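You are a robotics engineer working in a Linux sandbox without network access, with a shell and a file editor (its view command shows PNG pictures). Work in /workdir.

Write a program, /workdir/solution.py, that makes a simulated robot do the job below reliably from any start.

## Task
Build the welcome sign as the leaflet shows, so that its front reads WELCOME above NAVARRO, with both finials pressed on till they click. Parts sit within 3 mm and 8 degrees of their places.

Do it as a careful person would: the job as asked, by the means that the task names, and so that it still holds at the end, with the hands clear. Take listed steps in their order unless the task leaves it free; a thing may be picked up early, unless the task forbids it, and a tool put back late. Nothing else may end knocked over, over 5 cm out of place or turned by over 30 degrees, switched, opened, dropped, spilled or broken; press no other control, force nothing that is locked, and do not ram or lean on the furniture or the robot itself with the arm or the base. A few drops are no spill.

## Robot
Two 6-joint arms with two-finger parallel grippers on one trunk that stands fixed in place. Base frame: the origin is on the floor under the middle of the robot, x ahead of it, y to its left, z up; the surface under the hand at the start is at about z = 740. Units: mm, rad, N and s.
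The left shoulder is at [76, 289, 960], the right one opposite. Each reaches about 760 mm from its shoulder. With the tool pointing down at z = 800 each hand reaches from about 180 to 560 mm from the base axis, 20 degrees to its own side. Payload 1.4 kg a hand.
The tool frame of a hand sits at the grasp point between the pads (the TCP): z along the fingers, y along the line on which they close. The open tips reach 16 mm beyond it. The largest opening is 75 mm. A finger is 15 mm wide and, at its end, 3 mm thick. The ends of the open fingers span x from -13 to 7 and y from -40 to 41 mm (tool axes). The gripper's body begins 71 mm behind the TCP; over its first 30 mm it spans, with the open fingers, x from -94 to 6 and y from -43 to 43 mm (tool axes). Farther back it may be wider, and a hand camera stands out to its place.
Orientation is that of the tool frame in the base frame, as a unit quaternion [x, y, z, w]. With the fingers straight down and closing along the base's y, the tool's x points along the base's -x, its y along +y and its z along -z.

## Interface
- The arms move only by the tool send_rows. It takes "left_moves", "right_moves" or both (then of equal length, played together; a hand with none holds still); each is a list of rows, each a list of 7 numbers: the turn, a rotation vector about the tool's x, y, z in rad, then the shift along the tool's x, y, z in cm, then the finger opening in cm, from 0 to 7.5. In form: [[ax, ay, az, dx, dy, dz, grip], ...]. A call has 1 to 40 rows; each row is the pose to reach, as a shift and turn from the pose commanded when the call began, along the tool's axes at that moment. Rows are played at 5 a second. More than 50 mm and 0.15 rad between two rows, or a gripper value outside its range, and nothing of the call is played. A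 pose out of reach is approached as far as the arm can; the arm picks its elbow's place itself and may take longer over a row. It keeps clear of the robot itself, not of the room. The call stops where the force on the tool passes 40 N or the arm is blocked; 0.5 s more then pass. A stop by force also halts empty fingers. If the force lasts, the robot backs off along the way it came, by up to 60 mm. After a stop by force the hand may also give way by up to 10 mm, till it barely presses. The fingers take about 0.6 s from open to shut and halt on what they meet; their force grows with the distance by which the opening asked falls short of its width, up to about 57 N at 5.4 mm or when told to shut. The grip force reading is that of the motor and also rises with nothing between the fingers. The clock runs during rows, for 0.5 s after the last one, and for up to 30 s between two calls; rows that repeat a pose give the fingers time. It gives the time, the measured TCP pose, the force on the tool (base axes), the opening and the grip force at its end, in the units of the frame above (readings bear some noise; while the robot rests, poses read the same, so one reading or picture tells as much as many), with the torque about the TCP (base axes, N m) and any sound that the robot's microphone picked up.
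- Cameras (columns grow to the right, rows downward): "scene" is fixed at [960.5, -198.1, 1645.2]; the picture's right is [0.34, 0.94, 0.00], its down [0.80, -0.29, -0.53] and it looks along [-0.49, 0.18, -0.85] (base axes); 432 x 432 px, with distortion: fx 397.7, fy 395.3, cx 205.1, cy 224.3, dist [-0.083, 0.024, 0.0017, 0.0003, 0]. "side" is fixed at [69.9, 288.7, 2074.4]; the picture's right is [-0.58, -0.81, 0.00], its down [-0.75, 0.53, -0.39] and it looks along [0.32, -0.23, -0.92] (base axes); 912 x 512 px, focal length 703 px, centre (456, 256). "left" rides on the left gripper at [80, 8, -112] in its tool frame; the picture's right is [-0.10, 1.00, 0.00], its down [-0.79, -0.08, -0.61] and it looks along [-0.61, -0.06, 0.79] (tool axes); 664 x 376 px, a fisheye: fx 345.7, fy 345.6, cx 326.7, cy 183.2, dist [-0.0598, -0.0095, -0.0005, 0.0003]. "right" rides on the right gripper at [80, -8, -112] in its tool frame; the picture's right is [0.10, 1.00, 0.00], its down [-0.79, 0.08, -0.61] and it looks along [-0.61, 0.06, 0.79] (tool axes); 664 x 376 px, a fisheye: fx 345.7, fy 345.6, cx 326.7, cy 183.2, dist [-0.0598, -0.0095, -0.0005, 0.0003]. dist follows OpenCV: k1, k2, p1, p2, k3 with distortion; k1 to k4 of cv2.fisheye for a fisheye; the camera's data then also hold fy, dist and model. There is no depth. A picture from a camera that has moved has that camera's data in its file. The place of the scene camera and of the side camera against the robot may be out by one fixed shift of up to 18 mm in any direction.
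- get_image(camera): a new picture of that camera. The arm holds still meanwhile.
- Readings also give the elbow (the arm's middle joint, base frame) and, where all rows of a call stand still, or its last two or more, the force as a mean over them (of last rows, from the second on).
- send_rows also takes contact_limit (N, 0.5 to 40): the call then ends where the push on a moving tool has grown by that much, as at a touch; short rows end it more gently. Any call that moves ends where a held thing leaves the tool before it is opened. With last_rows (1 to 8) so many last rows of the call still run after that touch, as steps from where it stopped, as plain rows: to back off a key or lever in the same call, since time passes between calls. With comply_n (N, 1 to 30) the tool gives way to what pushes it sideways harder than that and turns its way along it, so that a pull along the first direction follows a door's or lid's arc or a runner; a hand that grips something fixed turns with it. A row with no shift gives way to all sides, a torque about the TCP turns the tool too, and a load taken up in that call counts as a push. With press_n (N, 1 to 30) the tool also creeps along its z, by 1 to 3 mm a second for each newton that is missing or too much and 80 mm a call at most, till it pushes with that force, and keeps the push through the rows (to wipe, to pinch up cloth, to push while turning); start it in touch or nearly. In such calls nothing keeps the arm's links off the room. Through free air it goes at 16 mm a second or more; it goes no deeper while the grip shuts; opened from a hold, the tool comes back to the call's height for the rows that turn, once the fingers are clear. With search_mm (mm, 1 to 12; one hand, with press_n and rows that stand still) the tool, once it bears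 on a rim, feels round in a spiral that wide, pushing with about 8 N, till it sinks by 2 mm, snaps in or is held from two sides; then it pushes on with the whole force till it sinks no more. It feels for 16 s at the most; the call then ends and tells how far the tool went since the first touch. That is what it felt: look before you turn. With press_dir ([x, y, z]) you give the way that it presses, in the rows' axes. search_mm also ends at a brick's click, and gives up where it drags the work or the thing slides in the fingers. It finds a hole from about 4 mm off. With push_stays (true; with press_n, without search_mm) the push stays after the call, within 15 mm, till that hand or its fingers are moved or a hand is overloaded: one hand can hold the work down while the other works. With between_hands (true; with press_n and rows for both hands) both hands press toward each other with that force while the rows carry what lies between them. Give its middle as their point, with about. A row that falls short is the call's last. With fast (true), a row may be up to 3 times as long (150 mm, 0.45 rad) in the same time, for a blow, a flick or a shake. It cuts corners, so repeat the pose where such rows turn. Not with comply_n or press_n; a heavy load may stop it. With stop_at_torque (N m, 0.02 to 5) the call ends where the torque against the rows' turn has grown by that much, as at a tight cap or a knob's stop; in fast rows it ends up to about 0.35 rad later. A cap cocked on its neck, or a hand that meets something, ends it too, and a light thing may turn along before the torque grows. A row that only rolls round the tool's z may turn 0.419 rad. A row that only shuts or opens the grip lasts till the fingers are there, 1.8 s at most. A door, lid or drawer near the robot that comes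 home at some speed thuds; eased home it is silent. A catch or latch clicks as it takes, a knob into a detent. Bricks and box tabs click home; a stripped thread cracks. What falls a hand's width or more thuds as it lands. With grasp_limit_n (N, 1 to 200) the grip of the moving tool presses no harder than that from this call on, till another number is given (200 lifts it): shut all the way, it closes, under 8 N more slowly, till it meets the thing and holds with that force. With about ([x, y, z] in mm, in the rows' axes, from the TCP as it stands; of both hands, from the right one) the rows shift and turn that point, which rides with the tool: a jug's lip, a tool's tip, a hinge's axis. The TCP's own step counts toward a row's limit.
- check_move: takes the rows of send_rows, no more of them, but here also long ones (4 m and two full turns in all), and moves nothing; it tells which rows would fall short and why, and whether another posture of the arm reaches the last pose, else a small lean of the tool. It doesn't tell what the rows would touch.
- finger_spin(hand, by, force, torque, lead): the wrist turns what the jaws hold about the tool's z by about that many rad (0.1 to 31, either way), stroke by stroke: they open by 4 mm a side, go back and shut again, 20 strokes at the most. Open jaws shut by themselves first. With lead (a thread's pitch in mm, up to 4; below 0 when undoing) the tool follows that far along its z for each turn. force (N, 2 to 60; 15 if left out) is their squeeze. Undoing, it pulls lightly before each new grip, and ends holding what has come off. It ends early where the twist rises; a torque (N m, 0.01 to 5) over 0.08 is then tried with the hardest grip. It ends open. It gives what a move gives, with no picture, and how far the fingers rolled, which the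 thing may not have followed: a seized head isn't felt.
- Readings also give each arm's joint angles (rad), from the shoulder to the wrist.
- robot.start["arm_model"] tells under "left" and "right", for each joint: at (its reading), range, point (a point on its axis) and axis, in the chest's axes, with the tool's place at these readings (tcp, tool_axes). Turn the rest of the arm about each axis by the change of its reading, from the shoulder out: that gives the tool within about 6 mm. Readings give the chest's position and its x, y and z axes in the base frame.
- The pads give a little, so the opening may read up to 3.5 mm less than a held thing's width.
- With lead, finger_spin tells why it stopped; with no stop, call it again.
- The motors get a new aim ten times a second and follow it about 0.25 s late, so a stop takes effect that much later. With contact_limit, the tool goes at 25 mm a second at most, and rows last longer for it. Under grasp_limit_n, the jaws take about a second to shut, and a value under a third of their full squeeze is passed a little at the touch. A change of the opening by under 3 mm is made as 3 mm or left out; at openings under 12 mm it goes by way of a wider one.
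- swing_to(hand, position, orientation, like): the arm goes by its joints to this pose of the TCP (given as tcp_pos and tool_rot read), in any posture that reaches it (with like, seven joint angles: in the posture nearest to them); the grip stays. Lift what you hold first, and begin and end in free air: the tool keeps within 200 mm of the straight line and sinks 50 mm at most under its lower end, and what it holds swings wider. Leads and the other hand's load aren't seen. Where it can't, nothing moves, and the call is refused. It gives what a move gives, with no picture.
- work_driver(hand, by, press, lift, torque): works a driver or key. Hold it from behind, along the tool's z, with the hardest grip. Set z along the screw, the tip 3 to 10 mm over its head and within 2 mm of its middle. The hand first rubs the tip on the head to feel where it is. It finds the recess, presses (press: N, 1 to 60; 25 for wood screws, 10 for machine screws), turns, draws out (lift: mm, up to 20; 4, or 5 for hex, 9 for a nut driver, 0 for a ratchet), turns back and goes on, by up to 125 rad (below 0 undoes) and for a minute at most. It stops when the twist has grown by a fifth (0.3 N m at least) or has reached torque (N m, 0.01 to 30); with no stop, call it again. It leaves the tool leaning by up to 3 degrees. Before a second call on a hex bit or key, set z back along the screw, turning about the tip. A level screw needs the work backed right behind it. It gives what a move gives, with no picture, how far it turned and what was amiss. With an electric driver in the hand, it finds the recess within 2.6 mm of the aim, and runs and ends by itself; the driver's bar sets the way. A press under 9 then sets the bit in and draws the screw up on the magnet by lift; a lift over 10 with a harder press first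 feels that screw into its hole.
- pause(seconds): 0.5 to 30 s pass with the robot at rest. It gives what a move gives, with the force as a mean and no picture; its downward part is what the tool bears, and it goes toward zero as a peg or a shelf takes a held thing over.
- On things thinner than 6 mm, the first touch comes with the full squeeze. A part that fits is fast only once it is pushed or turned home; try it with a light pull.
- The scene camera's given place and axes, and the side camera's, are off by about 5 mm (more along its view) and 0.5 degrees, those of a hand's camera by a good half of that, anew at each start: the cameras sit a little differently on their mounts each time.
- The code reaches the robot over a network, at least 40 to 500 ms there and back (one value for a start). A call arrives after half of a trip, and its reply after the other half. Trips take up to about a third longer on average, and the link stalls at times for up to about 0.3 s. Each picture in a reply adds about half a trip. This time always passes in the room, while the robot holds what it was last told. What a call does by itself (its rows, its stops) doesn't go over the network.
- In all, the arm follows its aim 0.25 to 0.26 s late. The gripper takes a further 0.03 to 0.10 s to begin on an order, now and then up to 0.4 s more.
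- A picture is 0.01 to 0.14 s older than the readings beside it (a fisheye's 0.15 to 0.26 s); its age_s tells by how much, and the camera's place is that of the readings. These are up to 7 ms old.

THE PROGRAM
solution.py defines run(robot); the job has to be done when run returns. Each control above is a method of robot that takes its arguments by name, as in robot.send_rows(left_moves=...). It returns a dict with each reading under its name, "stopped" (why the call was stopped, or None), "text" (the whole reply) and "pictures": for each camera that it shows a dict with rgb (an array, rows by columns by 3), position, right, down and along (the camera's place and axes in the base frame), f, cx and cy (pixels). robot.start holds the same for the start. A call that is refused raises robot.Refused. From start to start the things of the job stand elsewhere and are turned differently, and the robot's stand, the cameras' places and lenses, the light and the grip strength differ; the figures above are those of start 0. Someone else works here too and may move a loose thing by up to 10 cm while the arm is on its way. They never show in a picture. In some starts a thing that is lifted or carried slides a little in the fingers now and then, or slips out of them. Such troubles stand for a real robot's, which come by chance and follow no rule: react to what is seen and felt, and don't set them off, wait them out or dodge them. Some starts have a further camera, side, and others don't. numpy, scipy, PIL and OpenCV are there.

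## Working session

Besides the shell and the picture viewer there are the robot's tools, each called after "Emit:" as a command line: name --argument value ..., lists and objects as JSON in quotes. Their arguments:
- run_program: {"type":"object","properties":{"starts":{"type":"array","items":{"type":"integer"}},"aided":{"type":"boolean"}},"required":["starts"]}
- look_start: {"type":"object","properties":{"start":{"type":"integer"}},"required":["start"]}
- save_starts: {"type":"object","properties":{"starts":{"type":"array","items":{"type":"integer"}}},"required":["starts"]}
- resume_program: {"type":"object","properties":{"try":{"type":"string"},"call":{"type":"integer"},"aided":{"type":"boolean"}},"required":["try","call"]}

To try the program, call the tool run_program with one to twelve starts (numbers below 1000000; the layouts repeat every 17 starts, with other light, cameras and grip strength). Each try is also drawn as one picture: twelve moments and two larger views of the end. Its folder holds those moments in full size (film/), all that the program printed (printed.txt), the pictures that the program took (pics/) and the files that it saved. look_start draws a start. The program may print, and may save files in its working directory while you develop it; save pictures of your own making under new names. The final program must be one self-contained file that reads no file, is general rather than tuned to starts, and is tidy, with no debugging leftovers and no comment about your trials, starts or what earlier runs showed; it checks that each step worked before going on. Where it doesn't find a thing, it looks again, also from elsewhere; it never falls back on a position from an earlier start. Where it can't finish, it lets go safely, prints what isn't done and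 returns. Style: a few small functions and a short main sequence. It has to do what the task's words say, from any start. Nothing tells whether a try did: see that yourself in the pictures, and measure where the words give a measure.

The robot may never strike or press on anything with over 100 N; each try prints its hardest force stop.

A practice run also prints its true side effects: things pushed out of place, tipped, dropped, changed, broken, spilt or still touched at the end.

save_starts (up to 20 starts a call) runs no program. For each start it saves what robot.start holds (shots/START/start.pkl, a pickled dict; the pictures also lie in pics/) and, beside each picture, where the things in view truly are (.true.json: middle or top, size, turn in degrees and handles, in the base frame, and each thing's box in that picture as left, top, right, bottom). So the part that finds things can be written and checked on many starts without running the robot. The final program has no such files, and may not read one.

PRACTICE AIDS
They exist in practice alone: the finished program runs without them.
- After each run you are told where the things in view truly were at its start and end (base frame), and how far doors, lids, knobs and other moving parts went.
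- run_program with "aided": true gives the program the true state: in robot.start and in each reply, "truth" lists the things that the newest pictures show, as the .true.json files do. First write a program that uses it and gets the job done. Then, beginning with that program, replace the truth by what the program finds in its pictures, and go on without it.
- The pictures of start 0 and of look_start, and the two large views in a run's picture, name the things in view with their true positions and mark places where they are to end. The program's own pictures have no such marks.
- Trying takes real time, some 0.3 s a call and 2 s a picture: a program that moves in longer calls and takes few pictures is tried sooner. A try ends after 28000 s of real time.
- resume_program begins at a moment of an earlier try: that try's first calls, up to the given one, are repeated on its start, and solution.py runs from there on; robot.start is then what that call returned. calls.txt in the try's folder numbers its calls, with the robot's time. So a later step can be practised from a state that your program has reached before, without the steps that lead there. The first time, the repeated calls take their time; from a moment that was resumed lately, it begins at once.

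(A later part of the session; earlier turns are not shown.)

```bash
cd /workdir/dev; cat q.py; head -c 1500 ../runs/054_start133/calls.txt; ls ../runs/054_start133
```

```text
"python3 q.py run:call[:before[:after]] ... : raw pictures around a call of a self-contained run"
import cv2,numpy as np,glob,sys,os
ims=[]
for a in sys.argv[1:]:
    run,call,*k=a.split(':'); k=[int(x) for x in k]; before,after=(k+[2,1][len(k):])
    calls=[int(l.split()[0]) for l in open(f'/workdir/runs/{run}/calls.txt') if 'get_image' in l]
    fs=sorted((f for f in glob.glob(f'/workdir/runs/{run}/pics/*.png') if not os.path.basename(f).startswith('000')),key=lambda f:int(os.path.basename(f).split('_')[0]))
    assert len(fs)==len(calls)
    i=np.searchsorted(calls,int(call))
    for c,f in list(zip(calls,fs))[i-before:i+after]:
        im=cv2.imread(f)[::-1,::-1].copy(); cv2.putText(im,f'{run[9:]}/{c}',(10,25),0,.8,(0,255,255),2); ims.append(cv2.resize(im,None,fx=.72,fy=.72,interpolation=cv2.INTER_AREA))
ims+=[ims[0]*0]*(-len(ims)%3)
cv2.imwrite('/workdir/tmp/a.png',np.vstack([np.hstack(ims[i:i+3]) for i in range(0,len(ims),3)]))
1 1.0 s swing_to
2 2.7 s send_rows
3 3.9 s swing_to
4 6.8 s send_rows
5 10.5 s send_rows
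6 10.9 s get_image
7 15.0 s send_rows
8 15.4 s get_image
9 18.2 s send_rows
10 18.6 s get_image
11 21.2 s send_rows
12 21.6 s get_image
13 24.6 s send_rows
14 25.0 s get_image
15 28.2 s send_rows
16 28.6 s get_image
17 31.0 s send_rows
18 31.4 s get_image
19 33.9 s send_rows
20 34.4 s get_image
21 37.0 s send_rows
22 37.4 s get_image
23 40.1 s send_rows
24 40.5 s get_image
25 44.3 s send_rows
26 44.7 s get_image
27 49.2 s send_rows
28 53.0 s send_rows
29 53.3 s get_image
30 56.4 s send_rows
31 56.8 s get_image
32 59.2 s send_rows
33 59.6 s get_image
34 61.7 s send_rows
35 62.1 s get_image
36 64.5 s send_rows
37 64.9 s get_image
38 67.5 s send_rows
39 67.9 s get_image
40 71.2 s send_rows
41 71.6 s get_image
42 74.2 s send_rows
43 74.6 s get_image
44 77.1 s send_rows
45 77.6 s get_image
46 83.3 s send_rows
47 83.8 s get_image
48 87.1 s send_rows
49 87.5 s get_image
50 92.7 s send_rows
51 96.7 s send_rows
52 99.2 s send_rows
53 99.6 s get_image
54 102.1 s send_rows
55 102.5 s get_image
56 104.6 s send_rows
57 105.0 s get_image
58 107.1 s send_rows
59 107.5 s get_image
60 109.7 s send_rows
61 110.1 s get_image
62 112.2 s send_rows
63 112.6 s get_image
64 115.5 s send_rows
65 115.9 s get_image
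66 120.5 s send_rows
67 123.5 s send_rows
68 123.8 s get_image
69 126.4 s send_rows
70 126.8 s get_image
71 129.5 s send_rows
72 129.9 s get_image
73 132.1 s send_rows
74 132.5 s get_image
75 134.6 s sencalls.txt
film
film.png
pics
printed.txt
solution.py
```

```bash
cd /workdir; cmp solution.py tmp/final_051.py && echo same
ls src; sed -n 1440,1660p solution.py
```

```text
same
10_geometry.py
20_parts.py
30_vision.py
33_read.py
35_find.py
40_arm.py
45_calibrate.py
50_scene.py
60_plan.py
70_moves.py
80_main.py
    facings = [axis @ turn(y=lean) for axis in axes for lean in np.arange(0, 360, 7.5)]
    return [Hold(shift(*[0, 0, z] - np.clip(1.6 * facing[:3, 2], -1, 1) * reach) @ facing, width, cost)
            for facing in facings]


def slot_pinch(y, lean):
    """The hold on what lies between two slots, with a fingertip's corner as deep in each as it goes."""
    slope = np.tan(np.radians(lean))
    depth = SLOT[1] / (slope + 1 / slope)
    corner = aim((0, y - SLOT[1] / 2 + depth * slope, -depth), 90, lean)
    return Hold(corner @ shift(*PAD - FINGERTIP), 2 * PITCH - SLOT[0], abs(lean - 30) / 10, lean < 51)


BLOCK_HOLDS = (  # by its sides for the slot; for moving it about, by any two faces
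    [Hold(aim((0, 0, 40), 90, lean), 32, abs(lean - 25) / 10 + 12 * (lean > 35), True) for lean in range(15, 46, 5)]
    + [hold for axes, width in (([turn(z=90), turn(z=-90)], 32), ([turn(), turn(z=180)], 16), ([FORWARD, BACKWARD], 46))
       for hold in holds_around(23, (10, 5, 17), axes, width)])
POST_HOLDS = (  # by its shaft for the socket; for moving it about, by the shaft or the pin
    [Hold(aim((0, 0, 58), 90, lean), 24, abs(lean - 19) / 4 + 25 * (lean > 25), True) for lean in range(15, 36, 5)]
    + holds_around(58, (3, 3, 8), [turn()], 24)
    + [Hold(aim((0, 0, 103), yaw, lean), 10, 3) for yaw in range(0, 90, 15) for lean in np.arange(10, 140, 7.5)])
FINIAL_HOLDS = (  # by its ball, with the hand rolled where it has to reach far, or by its two ends
    [Hold(aim((0, 0, BALL_Z), 90, lean), 24, abs(lean - 20) / 5, True) for lean in range(10, 36, 5)]
    + holds_around(BALL_Z, 0, [turn()], 24) + holds_around(BALL_Z, 0, [turn(x=-25), turn(x=25)], 24, 4)
    + [Hold(shift(z=BALL_Z) @ turn(x=roll) @ turn(y=lean) @ shift(-5), 24, 20) for roll in (-40, 40) for lean in (125, 128)]
    + holds_around(18.5, 0, [FORWARD, BACKWARD], 37, 6)[::48])
RAIL_HOLDS = (  # in two slots for the pins; for moving it about, across its middle
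    [slot_pinch(0, lean) for lean in (25, 30, 35, 40, 45, 52)]
    + [Hold(aim((0, 0, -8), 0, lean), 32, 3) for lean in range(-10, 41, 10)]
    + [Hold(shift(z=-11) @ side @ aim((0, 0, 10), 0, lean), 22, 3)
       for side in (FORWARD, BACKWARD) for lean in range(-10, 41, 10)])
HOLDS = {BLOCK: BLOCK_HOLDS, POST: POST_HOLDS, FINIAL: FINIAL_HOLDS, RAIL: RAIL_HOLDS,
         BASE: [slot_pinch(-ROW_Y, lean) for lean in range(25, 51, 5)]}


def hover_over(shape, where, tool):
    """The pose short of a grip from which the camera sees the part, with the fingers clear above it."""
    back = tool @ shift(z=-15)
    tips = apply(back, [FINGERTIP, (-11, 0, 16)])[:, 2].min()
    return shift(z=max(apply(where, shape.points)[:, 2].max() + 14 - tips, 15)) @ back


def clears_table(arm, tools, opening):
    """Which of the tool poses point downward, with the hand and its camera above the table."""
    corners = np.vstack([hand_corners(opening), apply(arm.mount, CAMERA_CORNERS)])
    return (tools[..., 2, 2] < -0.2) & ((tools[..., 2, :3] @ corners.T).min(-1) + tools[..., 2, 3] > TABLE)


def free_places(scene, part, keep_clear=()):
    """Poses on the table where the part would rest with room around it."""
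    shape, rail = part.shape, part.shape is RAIL
    free = np.uint8((scene.from_edge > (8 if rail else 25)) & (scene.from_leaflet > 20))
    for other in [*scene.others(part), *keep_clear]:
        outline = (apply(other.pose, other.shape.points)[:, :2] - [MAP_X[0], MAP_Y[0]]) / CELL
        cv2.fillConvexPoly(free, cv2.convexHull(np.int32(outline.round())), 0)
    room = depth_in(free > 0)
    lying = {FINIAL: [turn(x=86), turn(x=-86)],
             BLOCK: [FORWARD, BACKWARD, SIDEWAYS, inv(SIDEWAYS)]}.get(shape, [FORWARD, BACKWARD])
    facings = [np.eye(4)] + lying * bool(tilt(part.pose) > 45)
    spine = np.c_[np.linspace(-160, 160, 17) * rail, np.zeros((17, 2))]
    x, y, yaw = DICE.uniform((230, -480, -np.pi), (620, 480, np.pi), (40000 if rail else 8000, 3)).T
    if rail:  # there is mostly a strip of room in front of the base
        x[::10], y[::10], _ = apply(scene.base.pose, DICE.uniform((-120, -220, 0), (120, -80, 0), (4000, 3))).T
        yaw[::10] = np.radians(DICE.normal(heading(scene.base.pose), 5, 4000))
    along = np.stack([x[:, None] + spine[:, 0] * np.cos(yaw)[:, None], y[:, None] + spine[:, 0] * np.sin(yaw)[:, None]], -1)
    roomy = np.flatnonzero(on_map(room, along).min(1) > (27 if rail else 42 if len(facings) == 1 else 70))
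    return [shift(x[i], y[i], TABLE) @ turn(z=np.degrees(yaw[i])) @ resting(shape, facings[i % len(facings)])
            for i in roomy[:1600 * min(len(facings), 3) // len(shape.turns)]]


class Route:
    """The cheapest chain of grips that takes a part to its target, by way of places on the table.

    Without a target, any of the places will do. arm, hold, start and end tell the first move.
    """

    def __init__(self, scene, part, target=None, places=(), tolls=0.0):
        self.scene, self.part, self.aimed = scene, part, target is not None
        self.poses = np.array([part.pose, *places] + [target] * self.aimed)[:, None] @ part.shape.turns
        self.options = list(itertools.product(scene.arms, HOLDS[part.shape]))
        self.tolls = np.zeros(len(self.poses))
        self.tolls[1:1 + len(places)] = tolls
        self.costs = np.stack([self.reach_costs(arm, hold) for arm, hold in self.options], -1)
        self.total, checked = np.inf, set()
        while len(checked) < 1000:
            total, chain = self.cheapest()
            if total == np.inf:
                return
            if checked.issuperset(chain):
                self.total, self.arrives = total, len(chain) == 2
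                self.arm, self.hold = self.options[chain[0][2]]
                self.start, self.end = (self.poses[entry[:2]] for entry in chain[:2])
                return
            for entry in set(chain) - checked:
                checked.add(entry)
                self.costs[entry] += self.room_cost(*entry)
            self.costs[tuple(zip(*checked))] -= 0.03  # in time, what is known to work wins over what might

    def __bool__(self):
        return bool(self.total < np.inf)

    def reach_costs(self, arm, hold):
        """What this arm and hold cost at each pose, going by the joints and the table alone."""
        tools = self.poses @ hold.grip
        costs = np.full(tools.shape[:2], np.inf, np.float32)
        usable = clears_table(arm, tools, hold.opening)
        if self.aimed:  # the sign's ends are too far off for the other hand to work at
            near = self.part.shape in (BLOCK, RAIL, BASE) or arm is self.scene.nearer_arm(self.poses[-1, 0, :3, 3])
            usable[-1] &= hold.final and near
        leeway = arm.leeway(tools[usable])
        cost = hold.cost + 3 * self.scene.tried.count((arm, hold))
        costs[usable] = np.where(leeway > 1, cost + 5 * ramp(leeway, 22, 1) ** 2, np.inf)
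        return costs

    def room_cost(self, place, variant, option):
        (arm, hold), where = self.options[option], self.poses[place, variant]
        tool = where @ hold.grip
        hover = hover_over(self.part.shape, where, tool)
        if self.aimed and place == len(self.poses) - 1:
            touched = [self.part, self.scene.base, *self.scene.all(RAIL)]
            clear = self.scene.room_for_hand(arm, tool, hold.width, touched) > -3
            return 0 if clear and arm.leeway(np.array([tool, shift(z=20) @ tool])).min() > 8 else np.inf
        room = min(self.scene.room_for_hand(arm, blend(tool, hover, t), hold.opening, [self.part]) for t in (0, 0.5, 1))
        if room <= 2 or arm.leeway(hover) <= -3:
            return np.inf
        return (6 * ramp(room, 12, 2) + 14 * ramp(self.scene.room_for_body(arm, tool, self.part), 26, 4)
                + 25 * ramp(self.scene.hidden(arm, hover, self.part, where), 0.6, 0.9))

    def cheapest(self):
        """The cost of the cheapest way, and the (place, variant, option) of each pick and each put on it."""
        costs = self.costs.min(1)
        totals, trail, chains = np.r_[0, np.full(len(costs) - 1, np.inf)], [], []
        for _ in range(6 if self.aimed and len(costs) > 2 else 1):
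            picks = totals[:, None] + costs
            puts = picks.min(0) + costs + 15 + self.tolls[:, None]
            trail.append((picks.argmin(0), puts.argmin(1)))
            totals = np.r_[np.inf, puts.min(1)[1:]]
            place, chain = len(costs) - 1 if self.aimed else totals.argmin(), []
            total = totals[place]
            for sources, options in trail[::-1]:
                option = options[place]
                chain = [(p, self.costs[p, :, option].argmin(), option) for p in (sources[option], place)] + chain
                place = sources[option]
            chains.append((total, chain))
        return min(chains, key=lambda found: found[0])


def route_to(scene, parts, target):
    """The first of these parts that can go straight to the target with ease, else the cheapest way of any."""
    for part in parts:
        route = Route(scene, part, target)
        if route.total < 36:
            return route
    routes = []
    for part in parts:
        places = free_places(scene, part)
        tolls = [np.linalg.norm(place[:2, 3] - part.middle[:2]) / 200 for place in places]
        routes.append(Route(scene, part, target, places, tolls))
    return min(routes, key=lambda route: route.total)


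def route_aside(scene, part, places):
    """The way to a handy one of these places."""
    handy = np.array([350, 0] if part.shape is RAIL else [420, np.sign(part.middle[1]) * 330])
    tolls = [np.linalg.norm(p[:2, 3] - handy) / 40 + np.abs(np.cos(np.radians(heading(p)))) * 4 for p in places]
    return Route(scene, part, None, places, tolls)


def shut_in(scene):
    """The loose parts behind the sign that would be hard to get at when their turn comes, for what is built before them."""
    later, built = copy.copy(scene), [part for part in scene.parts if part.host or part.shape in (BASE, HOLDER)]
    for shape, letter, host, local in steps_left(scene):
        for part in scene.loose(shape, letter):
            later.parts = built + [part]
            if shape is not POST and scene.behind_sign(part.pose) and Route(later, part, None, [part.pose]).total > 40:
                yield part
        built.append(Part(shape, scene.base.pose @ (RAIL_SEAT @ local if host is RAIL else local)))


def room_to_set_down(scene, arm, where):
    """The least of the joints' leeway and the hand's room, with the held part at this pose."""
    tool = where @ inv(arm.held.local)
    return min(arm.leeway(tool), scene.room_for_hand(arm, tool, arm.opening + 14))


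def place_for_held(scene, arm):
    """The nearest free place where the hand can set its part down: as it is held or, failing that, as it was taken."""
    part = arm.held
    for part.local in (part.local, inv(arm.hold.grip)):
        places = (np.array(free_places(scene, part))[:, None] @ part.shape.turns).reshape(-1, 4, 4)
        tools = places @ inv(part.local)
        far = np.linalg.norm(places[:, :2, 3] - part.middle[:2], axis=1) + 200 * ramp(arm.leeway(tools), 25, 3)
        usable = np.flatnonzero(clears_table(arm, tools, arm.opening + 14) & (arm.leeway(tools) > 3))
        for room, i in itertools.product((25, 3), usable[np.argsort(far[usable])[:300]]):
            if scene.room_for_body(arm, tools[i], part) > room and room_to_set_down(scene, arm, places[i]) > 3:
                if scene.hidden(arm, hover_over(part.shape, places[i], tools[i]), part, places[i]) < 0.3:
                    return places[i]
    raise Trouble(f"there is no place to put the {part} down")


def base_move(scene):
    """Where to draw the base so that both hands reach all of it, and the poses it passes; None if it lies well."""
    start, best = scene.base.pose, (np.inf, None)
    fixed = scene.all(HOLDER) + scene.all(POST)
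    goals = [shift(x, y, TABLE + 26) @ turn(z=yaw)
             for x in range(440, 530, 20) for y in range(-60, 101, 20) for yaw in (-100, -90, -80)]
    for goal in [start] + goals:
        cost = max(goal[0, 3] - 450, 0) * 1.5 + abs(goal[1, 3]) * 0.4 + abs(heading(goal) + 90) + 55 * (goal is not start)
        if cost < best[0] and on_map(scene.from_edge, apply(goal, BASE.points)).min() > 20:
            passed = [Part(BASE, blend(start, goal, t)) for t in np.linspace(0.1, 1, 8)] if goal is not start else []
            cost += sum(1000 if part in fixed else 25 for part in in_the_way(scene, passed))
            best = min(best, (cost, passed), key=lambda option: option[0])
    return best[1]


def gap_between(part, other):
    return distances(apply(part.pose, part.shape.points), other).min()


def in_the_way(scene, passed):
    """The parts that the base would come too near in these poses."""
```

```bash
cd /workdir; sed -n 1660,2110p solution.py
```

```text
    """The parts that the base would come too near in these poses."""
    return [part for part in scene.others(scene.base)
            if any(gap_between(part, ghost) < min(7, gap_between(part, scene.base) - 1) for ghost in passed)]


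# ---------------------------------------------------------------- taking and leaving parts

DOWN = np.array([0.0, 0.0, -1.0])


def sight_held(scene, arm, view):
    """Corrects the held part's pose in the hand, where it may have slid or turned; False if it is not seen there.

    A finial may hang askew by its ball, and its collar's upper rim would pass for the lower one of a turned finial.
    """
    aside, askew, angles = (0.7, 2, [0]) if arm.held.shape is FINIAL else (0.5, 0.6, [0, 12, -12, 24, -24, 36, -36])
    slides = [view.tool @ shift(*PAD) @ turn(y=angle) @ shift(*[0, 0, slide] - PAD) @ arm.held.local
              for angle in angles for slide in (0, 8)]
    return sight(scene, view, arm.held, (2, aside, 2, askew, 2.5, askew), (), view.tool[:3, :3], slides[1:], 0.64)


def check_hold(scene, arm, view):
    """Raises Trouble unless the view shows the held part much as it was taken."""
    seen = sight_held(scene, arm, view)
    slide = step_of(shift(*-PAD) @ arm.held.local @ arm.hold.grip @ shift(*PAD))
    if not seen or np.linalg.norm(slide[:3]) > 9 or np.linalg.norm(slide[3:]) > 15:
        raise Trouble(f"the {arm.held} has slid in the fingers")


def reads_right(view, block, others=()):
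    """Whether the view bears out a block's letter. If not, what it shows outweighs what was read before."""
    scores = letter_scores(view, block.pose, others)
    right = scores[list(GLYPHS).index(block.letter)] > max(scores.max() - 0.2, -0.1)
    block.scores = block.scores + (1 if right else 10) * scores
    return right


def sight_host(scene, view, host, *left_out):
    """Corrects the pose of the sign, going by its base or by the rail on it."""
    base, local = scene.base, host.local
    base.put(level(base.pose, TABLE + 26))
    if not sight(scene, view, host, (3, 3, 2, 0.4, 0.4, 1), scene.riders(host, *left_out), guesses=slots_off(host)):
        raise Trouble(f"the {host} is not where it was")
    if host is not base:
        base.put(host.pose @ inv(local))
        host.local = local


def find_again(scene, view, part):
    """Makes sure of a part, and of a block's letter, from close by."""
    if part is scene.base:
        return sight_host(scene, view, part)
    if part.host:
        return check_seat(scene, view, part, 8)
    slant = 0.5 if tilt(part.pose) < 3 else 2
    before, doubt = part.middle, (4, 4, 2, slant, slant, 2 if part.shape is RAIL else 7)
    if not sight(scene, view, part, doubt, guesses=slots_off(part), sure=0.75) or np.linalg.norm(part.middle - before) > 14:
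        scene.forget(part)
        raise Trouble(f"the {part} is not where it was")
    if part.shape is BLOCK:
        letter = part.letter
        scores = np.array([letter_scores(view, part.pose @ flip, scene.others(part)) for flip in FLIPS])
        if scores.max() > max(scores[0].max(), 0) + 0.2 or scores[0].max() < -0.2:
            scene.forget(part)
            raise Trouble(f"the {part} is the other way round")
        part.scores = part.scores + scores[0]
        scene.name_letters()
        if part.letter != letter:
            raise Trouble(f"the {letter} reads {part.letter} from close by")
    scene.review(view, part)


def take(scene, arm, part, hold, start):
    """Grips the part where it stands; start is its pose as the hold counts it."""
    part.put(start, part.host)
    scene.tried.append((arm, hold))
    arm.grip = hold.opening
    travel(scene, arm, hover_over(part.shape, part.pose, part.pose @ hold.grip))
    arm.settle(arm.goal)
    find_again(scene, arm.look(), part)
    grip = part.pose @ hold.grip
    if np.linalg.norm((grip - start @ hold.grip)[:3, 3]) > 16 or scene.room_for_hand(arm, grip, hold.opening, [part]) < -2:
        raise Trouble(f"the {part} has to be taken another way")
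    pinch = part.shape in (BASE, RAIL)
    arm.feel((shift(z=10) @ grip, NO_FORCE, row_count(arm.goal, grip, 20)), (grip, DOWN * 2 * pinch, 3),
             calm=5 + 3 * pinch, shake=0.5)
    if np.linalg.norm((arm.pose - grip)[:3, 3]) < 9:
        arm.set_grip(0)
    if abs(arm.opening + 1 - hold.width) > 2.5:
        if part is not scene.base and not part.host:
            scene.forget(part)
        raise Trouble(f"the fingers did not close on the {part}")
    part.put(arm.pose @ nudge(step_of(inv(arm.pose) @ grip) * [1, 0, 1, 0, 1, 0]) @ inv(hold.grip), arm)
    arm.held, arm.hold, arm.width = part, hold, arm.opening


def pick_up(scene, route):
    """Takes and lifts a part, and returns a view of it in the hand."""
    take(scene, route.arm, route.part, route.hold, route.start)
    route.arm.move(shift(z=30) @ route.arm.goal, 12)
    return route.arm.look()


def let_go(arm, spare, host=None):
    """Takes the strain out of the arm, opens the fingers by a little and draws them off upward."""
    part = arm.held
    arm.feel((arm.pose, NO_FORCE, 2), shake=0.4, calm=3)
    part.put(part.pose, host)
    arm.held = None
    arm.set_grip(arm.opening + spare)
    arm.move(shift(z=hover_over(part.shape, part.pose, arm.goal)[2, 3] - arm.goal[2, 3] + 8) @ arm.goal, 10)


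def put_down(scene, arm, where):
    """Sets the held part on the table. If it cannot be set down squarely, it has to be looked for afterwards."""
    part = arm.held
    if room_to_set_down(scene, arm, where) < -3:
        where = place_for_held(scene, arm)
    planned, as_taken = part.local, abs(arm.opening + 1 - arm.hold.width) < 3
    travel(scene, arm, shift(z=25 if as_taken else 70) @ where @ inv(planned))
    square = as_taken and sight_held(scene, arm, arm.look()) and room_to_set_down(scene, arm, where) >= -3
    if square:
        arm.settle(shift(z=8) @ where @ inv(part.local))
    part.local, goal = part.local if square else planned, shift(z=-8) @ arm.goal
    for _ in range(16):  # a light push makes the arm sink, until the table bears it
        arm.feel((goal, 2.5 * DOWN, 5), shake=0.5, calm=5)
        drop = goal[2, 3] - arm.pose[2, 3]
        if drop < 2:
            break
        goal = shift(z=-drop) @ goal
    let_go(arm, 14)
    part.put(shift(*(part.middle - Part(part.shape, where).middle)[:2]) @ where)
    if not square:
        scene.forget(part)


def relocate(scene, route):
    sight_held(scene, route.arm, pick_up(scene, route))
    put_down(scene, route.arm, route.end)


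def draw_base(scene, route):
    """Slides the base over the table."""
    arm = route.arm
    take(scene, arm, scene.base, route.hold, route.start)
    goal = route.end @ inv(scene.base.local)
    pull = 4 * unit(goal[:3, 3] - arm.goal[:3, 3]) + DOWN
    arm.feel((arm.goal, pull, 3), (goal, pull, row_count(arm.goal, goal, 12)), shake=0, calm=1)
    let_go(arm, 16)
    locate_base(scene, look_at(scene, arm, [scene.base.middle]))
    if np.linalg.norm((scene.base.pose - route.end)[:3, 3]) > 35:
        raise Trouble("the base did not follow the hand")


# ---------------------------------------------------------------- seating parts in the sign

def line_up(scene, arm, host, offset):
    """Brings the held part to a pose against its host, going by the camera."""
    part = arm.held
    travel(scene, arm, host.pose @ shift(3, 0, 10) @ offset @ inv(part.local))
    for attempt in range(5):
        view = arm.look()
        check_hold(scene, arm, view)
        sight_host(scene, view, host)
        miss = step_of(inv(host.pose @ offset) @ part.pose)
        if attempt and np.linalg.norm(miss[:3] * [1, 1, 0.8]) < 2 + attempt / 2:
            return
        if miss[2] > 18:  # it rests on the letter beside its slot
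            arm.move(host.pose @ shift(5, 0, miss[2] + 6) @ offset @ inv(part.local), 6)
        arm.settle(host.pose @ offset @ inv(part.local))
    raise Trouble(f"the {part} cannot be lined up with its place")


def short_of(part, seat):
    """How far a part stands above its seat; of the rail, each of the two ends."""
    ends = np.array([(-POST_X, 0, 0), (POST_X, 0, 0)]) * (part.shape is RAIL)
    return apply(inv(seat) @ part.pose, ends)[:, 2]


def slide_in(scene, arm, host, local):
    """Sets a corner of a block or post into its hole, slides it to the hole's corner, rights it and pushes it home."""
    part = arm.held
    half, depth, roll, past = ((16, 8), SLOT_DEPTH, 5, 0.6) if part.shape is BLOCK else ((7.8, 7.8), TENON, 10, 2)
    corner = np.array([half[0], -half[1], 0])

    def tipped(x, y, z, share=1.0):
        return local @ shift(*corner + [x, y, z + depth]) @ turn(x=11 * share, y=roll * share) @ shift(*-corner)

    def step(offset, push, rows):
        return host.pose @ offset @ inv(part.local), host.pose[:3, :3] @ push, rows

    line_up(scene, arm, host, tipped(-2.5, 4, 5))
    lever = apply(part.pose, corner) - arm.pose[:3, 3]
    arm.feel(step(tipped(-2.5, 4, -2), (0, 0, -1.5), 4), step(tipped(0.4, 3, -2.5), (1.2, 0, -1.5), 5),
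             step(tipped(0.4, -past, -3.5), (1, -1.5, -2), 6), step(tipped(0.3, -past, -7, 0), (0.5, -0.7, -2.5), 9),
             step(local @ shift(y=-past / 2), (0, 0, -4), 5), lever=lever, calm=6)


PECKS = np.vstack([np.zeros((1, 2)), 1.9 * circle(6)[1][[0, 3, 1, 4, 2, 5], :2], 3.6 * circle(9)[1][:, :2]])


def lower_over(scene, arm, host, local):
    """Sets the rail or a finial onto the pins. An end that rests on its pin is lifted and tried a little aside."""
    part, rail = arm.held, arm.held.shape is RAIL
    top, ends, resting_ends = PIN_END + (22 if rail else 2), np.zeros((2, 2)), np.ones(2, bool)

    def step(offset, push, rows):
        return host.pose @ local @ offset @ inv(part.local), push * DOWN, rows

    line_up(scene, arm, host, local @ shift(z=top + 7))
    for x, y in PECKS:
        ends[:, 0], ends[resting_ends, 1] = x if resting_ends.all() else ends[0, 0], y
        aside = shift(*ends.mean(0)) @ turn(z=np.degrees((ends[1, 1] - ends[0, 1]) / (2 * POST_X)))
        arm.feel(step(shift(z=top + 5) @ aside, 0, 4), step(shift(z=top - 9) @ aside, 0.5, 9), calm=3)
        resting_ends = short_of(part, host.pose @ local) > top - 4
        if not resting_ends.any():
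            return arm.feel(step(shift(z=0 if rail else 2), 3, 14 if rail else 3), calm=5)


SEATING = {  # the way in, how far the part may stop short, and how far the fingers have room to open
    BLOCK: (slide_in, 3, 5), POST: (slide_in, 3, 12), RAIL: (lower_over, 4, 14), FINIAL: (lower_over, 6.5, 10)}


def seat(scene, arm, host, local, turned):
    """Puts the held part, turned that way, into its place in the sign, lets go and checks that it sits there."""
    part = arm.held
    way_in, short, spare = SEATING[part.shape]
    for attempt in range(4):
        way_in(scene, arm, host, local @ shift(*DICE.normal(size=2) * 0.5 * attempt) @ turned)
        if short_of(part, host.pose @ local).mean() < short:
            part.put(host.pose @ local @ turned, arm)
            let_go(arm, spare, host)
            part.local = local
            return check_seat(scene, arm.look(), part, 5) if part.shape is not FINIAL else None
        arm.move(shift(z=25) @ arm.pose, 10)
    raise Trouble(f"the {part} does not go into its place")


def check_seat(scene, view, part, allowed):
    """How far the view shows a part off its place. One that is higher than allowed counts as loose: Trouble is raised."""
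    local = part.local
    sight_host(scene, view, part.host, part)
    if not sight(scene, view, part, (1.5, 1.5, 2, 2, 2, 2)):
        scene.forget(part)
        raise Trouble(f"the {part} is not in its place")
    miss = step_of(inv(local) @ part.local)
    if abs(miss[2]) > allowed or (np.abs(miss[3:5]).max() > 7 and part.shape is not FINIAL):
        part.put(part.pose)
        raise Trouble(f"the {part} does not sit right")
    part.local = local
    return miss


def press_home(scene, finial):
    """Grips a finial on its pin with the nearer arm, which is the stiffer, and presses ever harder till it clicks."""
    arm, rail, local = scene.nearer_arm(finial.middle), finial.host, finial.local
    start = shift(*finial.pose[:3, 3]) @ turn(z=bearing(arm, finial.middle) - 90)
    holds = [Hold(aim((0, 0, BALL_Z + 1), 90, lean), 24, 0) for lean in range(8, 41, 3)]
    hold = max(holds, key=lambda hold: arm.ease(start @ hold.grip, hover_over(FINIAL, start, start @ hold.grip)))
    take(scene, arm, finial, hold, start)
    grip, arm.heard, arm.held = arm.pose, "", None
    finial.put(rail.pose @ local, rail)
    for force in (12, 20, 26, 31, 35, 39):
        arm.feel((grip, force * DOWN, 4), shake=0.4, calm=3)
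        finial.pressed = "snap" in arm.heard or "click" in arm.heard
        if finial.pressed:
            break
    arm.feel((grip, NO_FORCE, 6), shake=0.4, calm=3)
    open_and_rise(arm)
    if not finial.pressed:
        raise Trouble("the finial did not click")


def press_down(scene, block, x):
    """Presses with the shut fingers on a block's top, at x from its middle."""
    arm = scene.nearer_arm(block.middle)
    touches = [aim((x, 0, 46), 90, lean) @ inv(shift(*FINGERTIP)) for lean in range(25, 50, 5)]
    touch = max(touches, key=lambda touch: arm.ease(block.pose @ touch, shift(z=20) @ block.pose @ touch))
    arm.grip, block.pressed = 0, True
    travel(scene, arm, shift(z=20) @ block.pose @ touch)
    arm.settle(arm.goal)
    sight_host(scene, arm.look(), block.host, block)
    arm.feel((block.pose @ touch, NO_FORCE, 6), (block.pose @ touch, 6 * DOWN, 4), calm=5)
    arm.move(shift(z=40) @ arm.goal, 8)


def open_and_rise(arm):
    if arm.grip == 0:
        arm.set_grip(min(arm.opening + 14, OPEN))
    arm.move(shift(z=45) @ arm.goal, 12)


# ---------------------------------------------------------------- the job

PATIENCE = 20  # so many steps may go wrong before the job is given up


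def draw_base_near(scene):
    """Takes one step toward having the base within easy reach; False if there is none to take."""
    passed = base_move(scene)
    for part in in_the_way(scene, passed):
        route = route_aside(scene, part, free_places(scene, part, passed))
        if route:
            relocate(scene, route)
            return True
    route = Route(scene, scene.base, passed[-1].pose) if passed and not in_the_way(scene, passed) else None
    if route:
        draw_base(scene, route)
    return bool(route)


def fetch_from_behind(scene):
    """Brings forward one part that the growing sign would shut in; False if there is none to bring."""
    for part in shut_in(scene):
        route = route_aside(scene, part, [where for where in free_places(scene, part) if not scene.behind_sign(where)])
        if route:
            relocate(scene, route)
            return True
    return False


def sits_at(part, seat):
    """Whether a loose part has come to sit in this seat."""
    misses = [step_of(inv(seat) @ part.pose @ turned) for turned in part.shape.turns]
    return any(np.linalg.norm(miss[:2]) < 6 and abs(miss[2]) < 4 and np.linalg.norm(miss[3:]) < 10 for miss in misses)


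def advance(scene):
    """Makes the next move of the assembly."""
    if len(steps_left(scene)) == len(STEPS) and draw_base_near(scene):
        return
    for finial in scene.all(FINIAL):
        if finial.host and not finial.pressed:
            return press_home(scene, finial)
    if not steps_left(scene):
        return inspect(scene)
    shape, letter, host, local = steps_left(scene)[0]
    if shape is POST and fetch_from_behind(scene):
        return
    host, loose = scene.all(host)[0], scene.loose(shape, letter)
    for part in loose:
        if sits_at(part, host.pose @ local):
            return part.put(host.pose @ local, host)
    route = route_to(scene, loose, host.pose @ local)
    if not route:
        return make_room(scene, loose[0])
    if not route.arrives:
        return relocate(scene, route)
    view = pick_up(scene, route)
    check_hold(scene, route.arm, view)
    if shape is BLOCK and not reads_right(view, route.part):
        raise Trouble(f"the block in the hand is no {letter}")
    seat(scene, route.arm, host, local, inv(host.pose @ local) @ route.end)


def make_room(scene, part):
    """Moves a neighbour away from a part that no hand can take; if that cannot be, the part is looked for anew."""
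    loose = [other for other in scene.others(part, scene.base) if not other.host and other.shape is not HOLDER]
    gaps = {other: gap_between(part, other) for other in loose}
    for other in sorted((other for other in loose if gaps[other] < 60), key=gaps.get):
        route = route_aside(scene, other, free_places(scene, other, [Part(BASE, level(part.pose, TABLE))]))
        if route:
            return relocate(scene, route)
    scene.forget(part)
    raise Trouble(f"no hand can bring the {part} to its place")


def inspect(scene):
    """Checks from the front that each letter stands in its slot and reads right. One that is wedged is pressed down."""
    for host, y in ((scene.base, -ROW_Y), (scene.all(RAIL)[0], 0)):
        middle = apply(host.pose, [0, y, 15])
        arm = scene.nearer_arm(middle)
        goals = [looking_at(arm, middle, heading(scene.base.pose) + 90, lean, DICE.uniform(220, 250))
                 for lean in range(25, 50, 5)]
        arm.grip = OPEN
        travel(scene, arm, next((goal for goal in goals if arm.leeway(goal) > 5), goals[-1]))
        view = arm.look()
        for block in (block for block in scene.all(BLOCK) if block.host is host):
            miss = check_seat(scene, view, block, 3 if block.pressed else 6)
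            if (miss[2] > 1.2 or abs(miss[4]) > 2.5) and not block.pressed:
                return press_down(scene, block, np.clip(-3 * miss[4], -9, 9))
            if not reads_right(view, block, scene.others(block)):
                raise Stuck(f"the {block} does not read right")
    scene.finished = True


def free_hands(scene):
    """Frees the hands after a step that went wrong. A part that is still gripped is set down on the table."""
    for arm in scene.arms:
        if arm.held is scene.base:
            arm.held = scene.base.put(scene.base.pose)
        if arm.held and arm.opening < EMPTY:
            scene.forget(arm.held)
        if arm.held:
            arm.move(shift(z=30) @ arm.goal, 12)
            put_down(scene, arm, place_for_held(scene, arm))
        if arm.grip == 0 or scene.room_for_hand(arm, arm.goal, arm.opening) < 10:
            open_and_rise(arm)


def park(scene):
    """Empties both hands and takes them away from the sign."""
    free_hands(scene)
    for arm in scene.arms:
        travel(scene, arm, arm.rest)
        arm.anchor()


def assemble(scene):
    """Works through the steps. After one that went wrong, the arms are parked and the base is located anew."""
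    troubles, shaken = 0, False
    while not scene.finished:
        try:
            if shaken:
                park(scene)
                locate_base(scene, look_at(scene, scene.nearer_arm(scene.base.middle), [scene.base.middle]))
            shaken = False
            survey(scene)
            advance(scene)
            scene.tried.clear()
        except Trouble as trouble:
            troubles, shaken = troubles + 1, True
            if troubles > PATIENCE:
                raise Stuck(trouble) from trouble


def clear_away(scene):
    """Leaves the hands empty and clear of the sign, however the job has ended."""
    for _ in range(3):
        with contextlib.suppress(Trouble):
            return park(scene)


def run(robot):
    arms = [Arm(robot, "left", 1), Arm(robot, "right", -1)]
    try:
        scene = Scene(arms, calibrate(arms))
    except Stuck as reason:
        return print(f"The sign is not begun: {reason}.")
    try:
        assemble(scene)
        print("The sign is built.")
    except Stuck as reason:
        left = [f"{shape.name} {letter}".strip() for shape, letter, _, _ in steps_left(scene)]
        print(f"The sign is not done: {reason}. Still to be put in: {', '.join(left) or 'nothing'}.")
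    finally:
        clear_away(scene)
```

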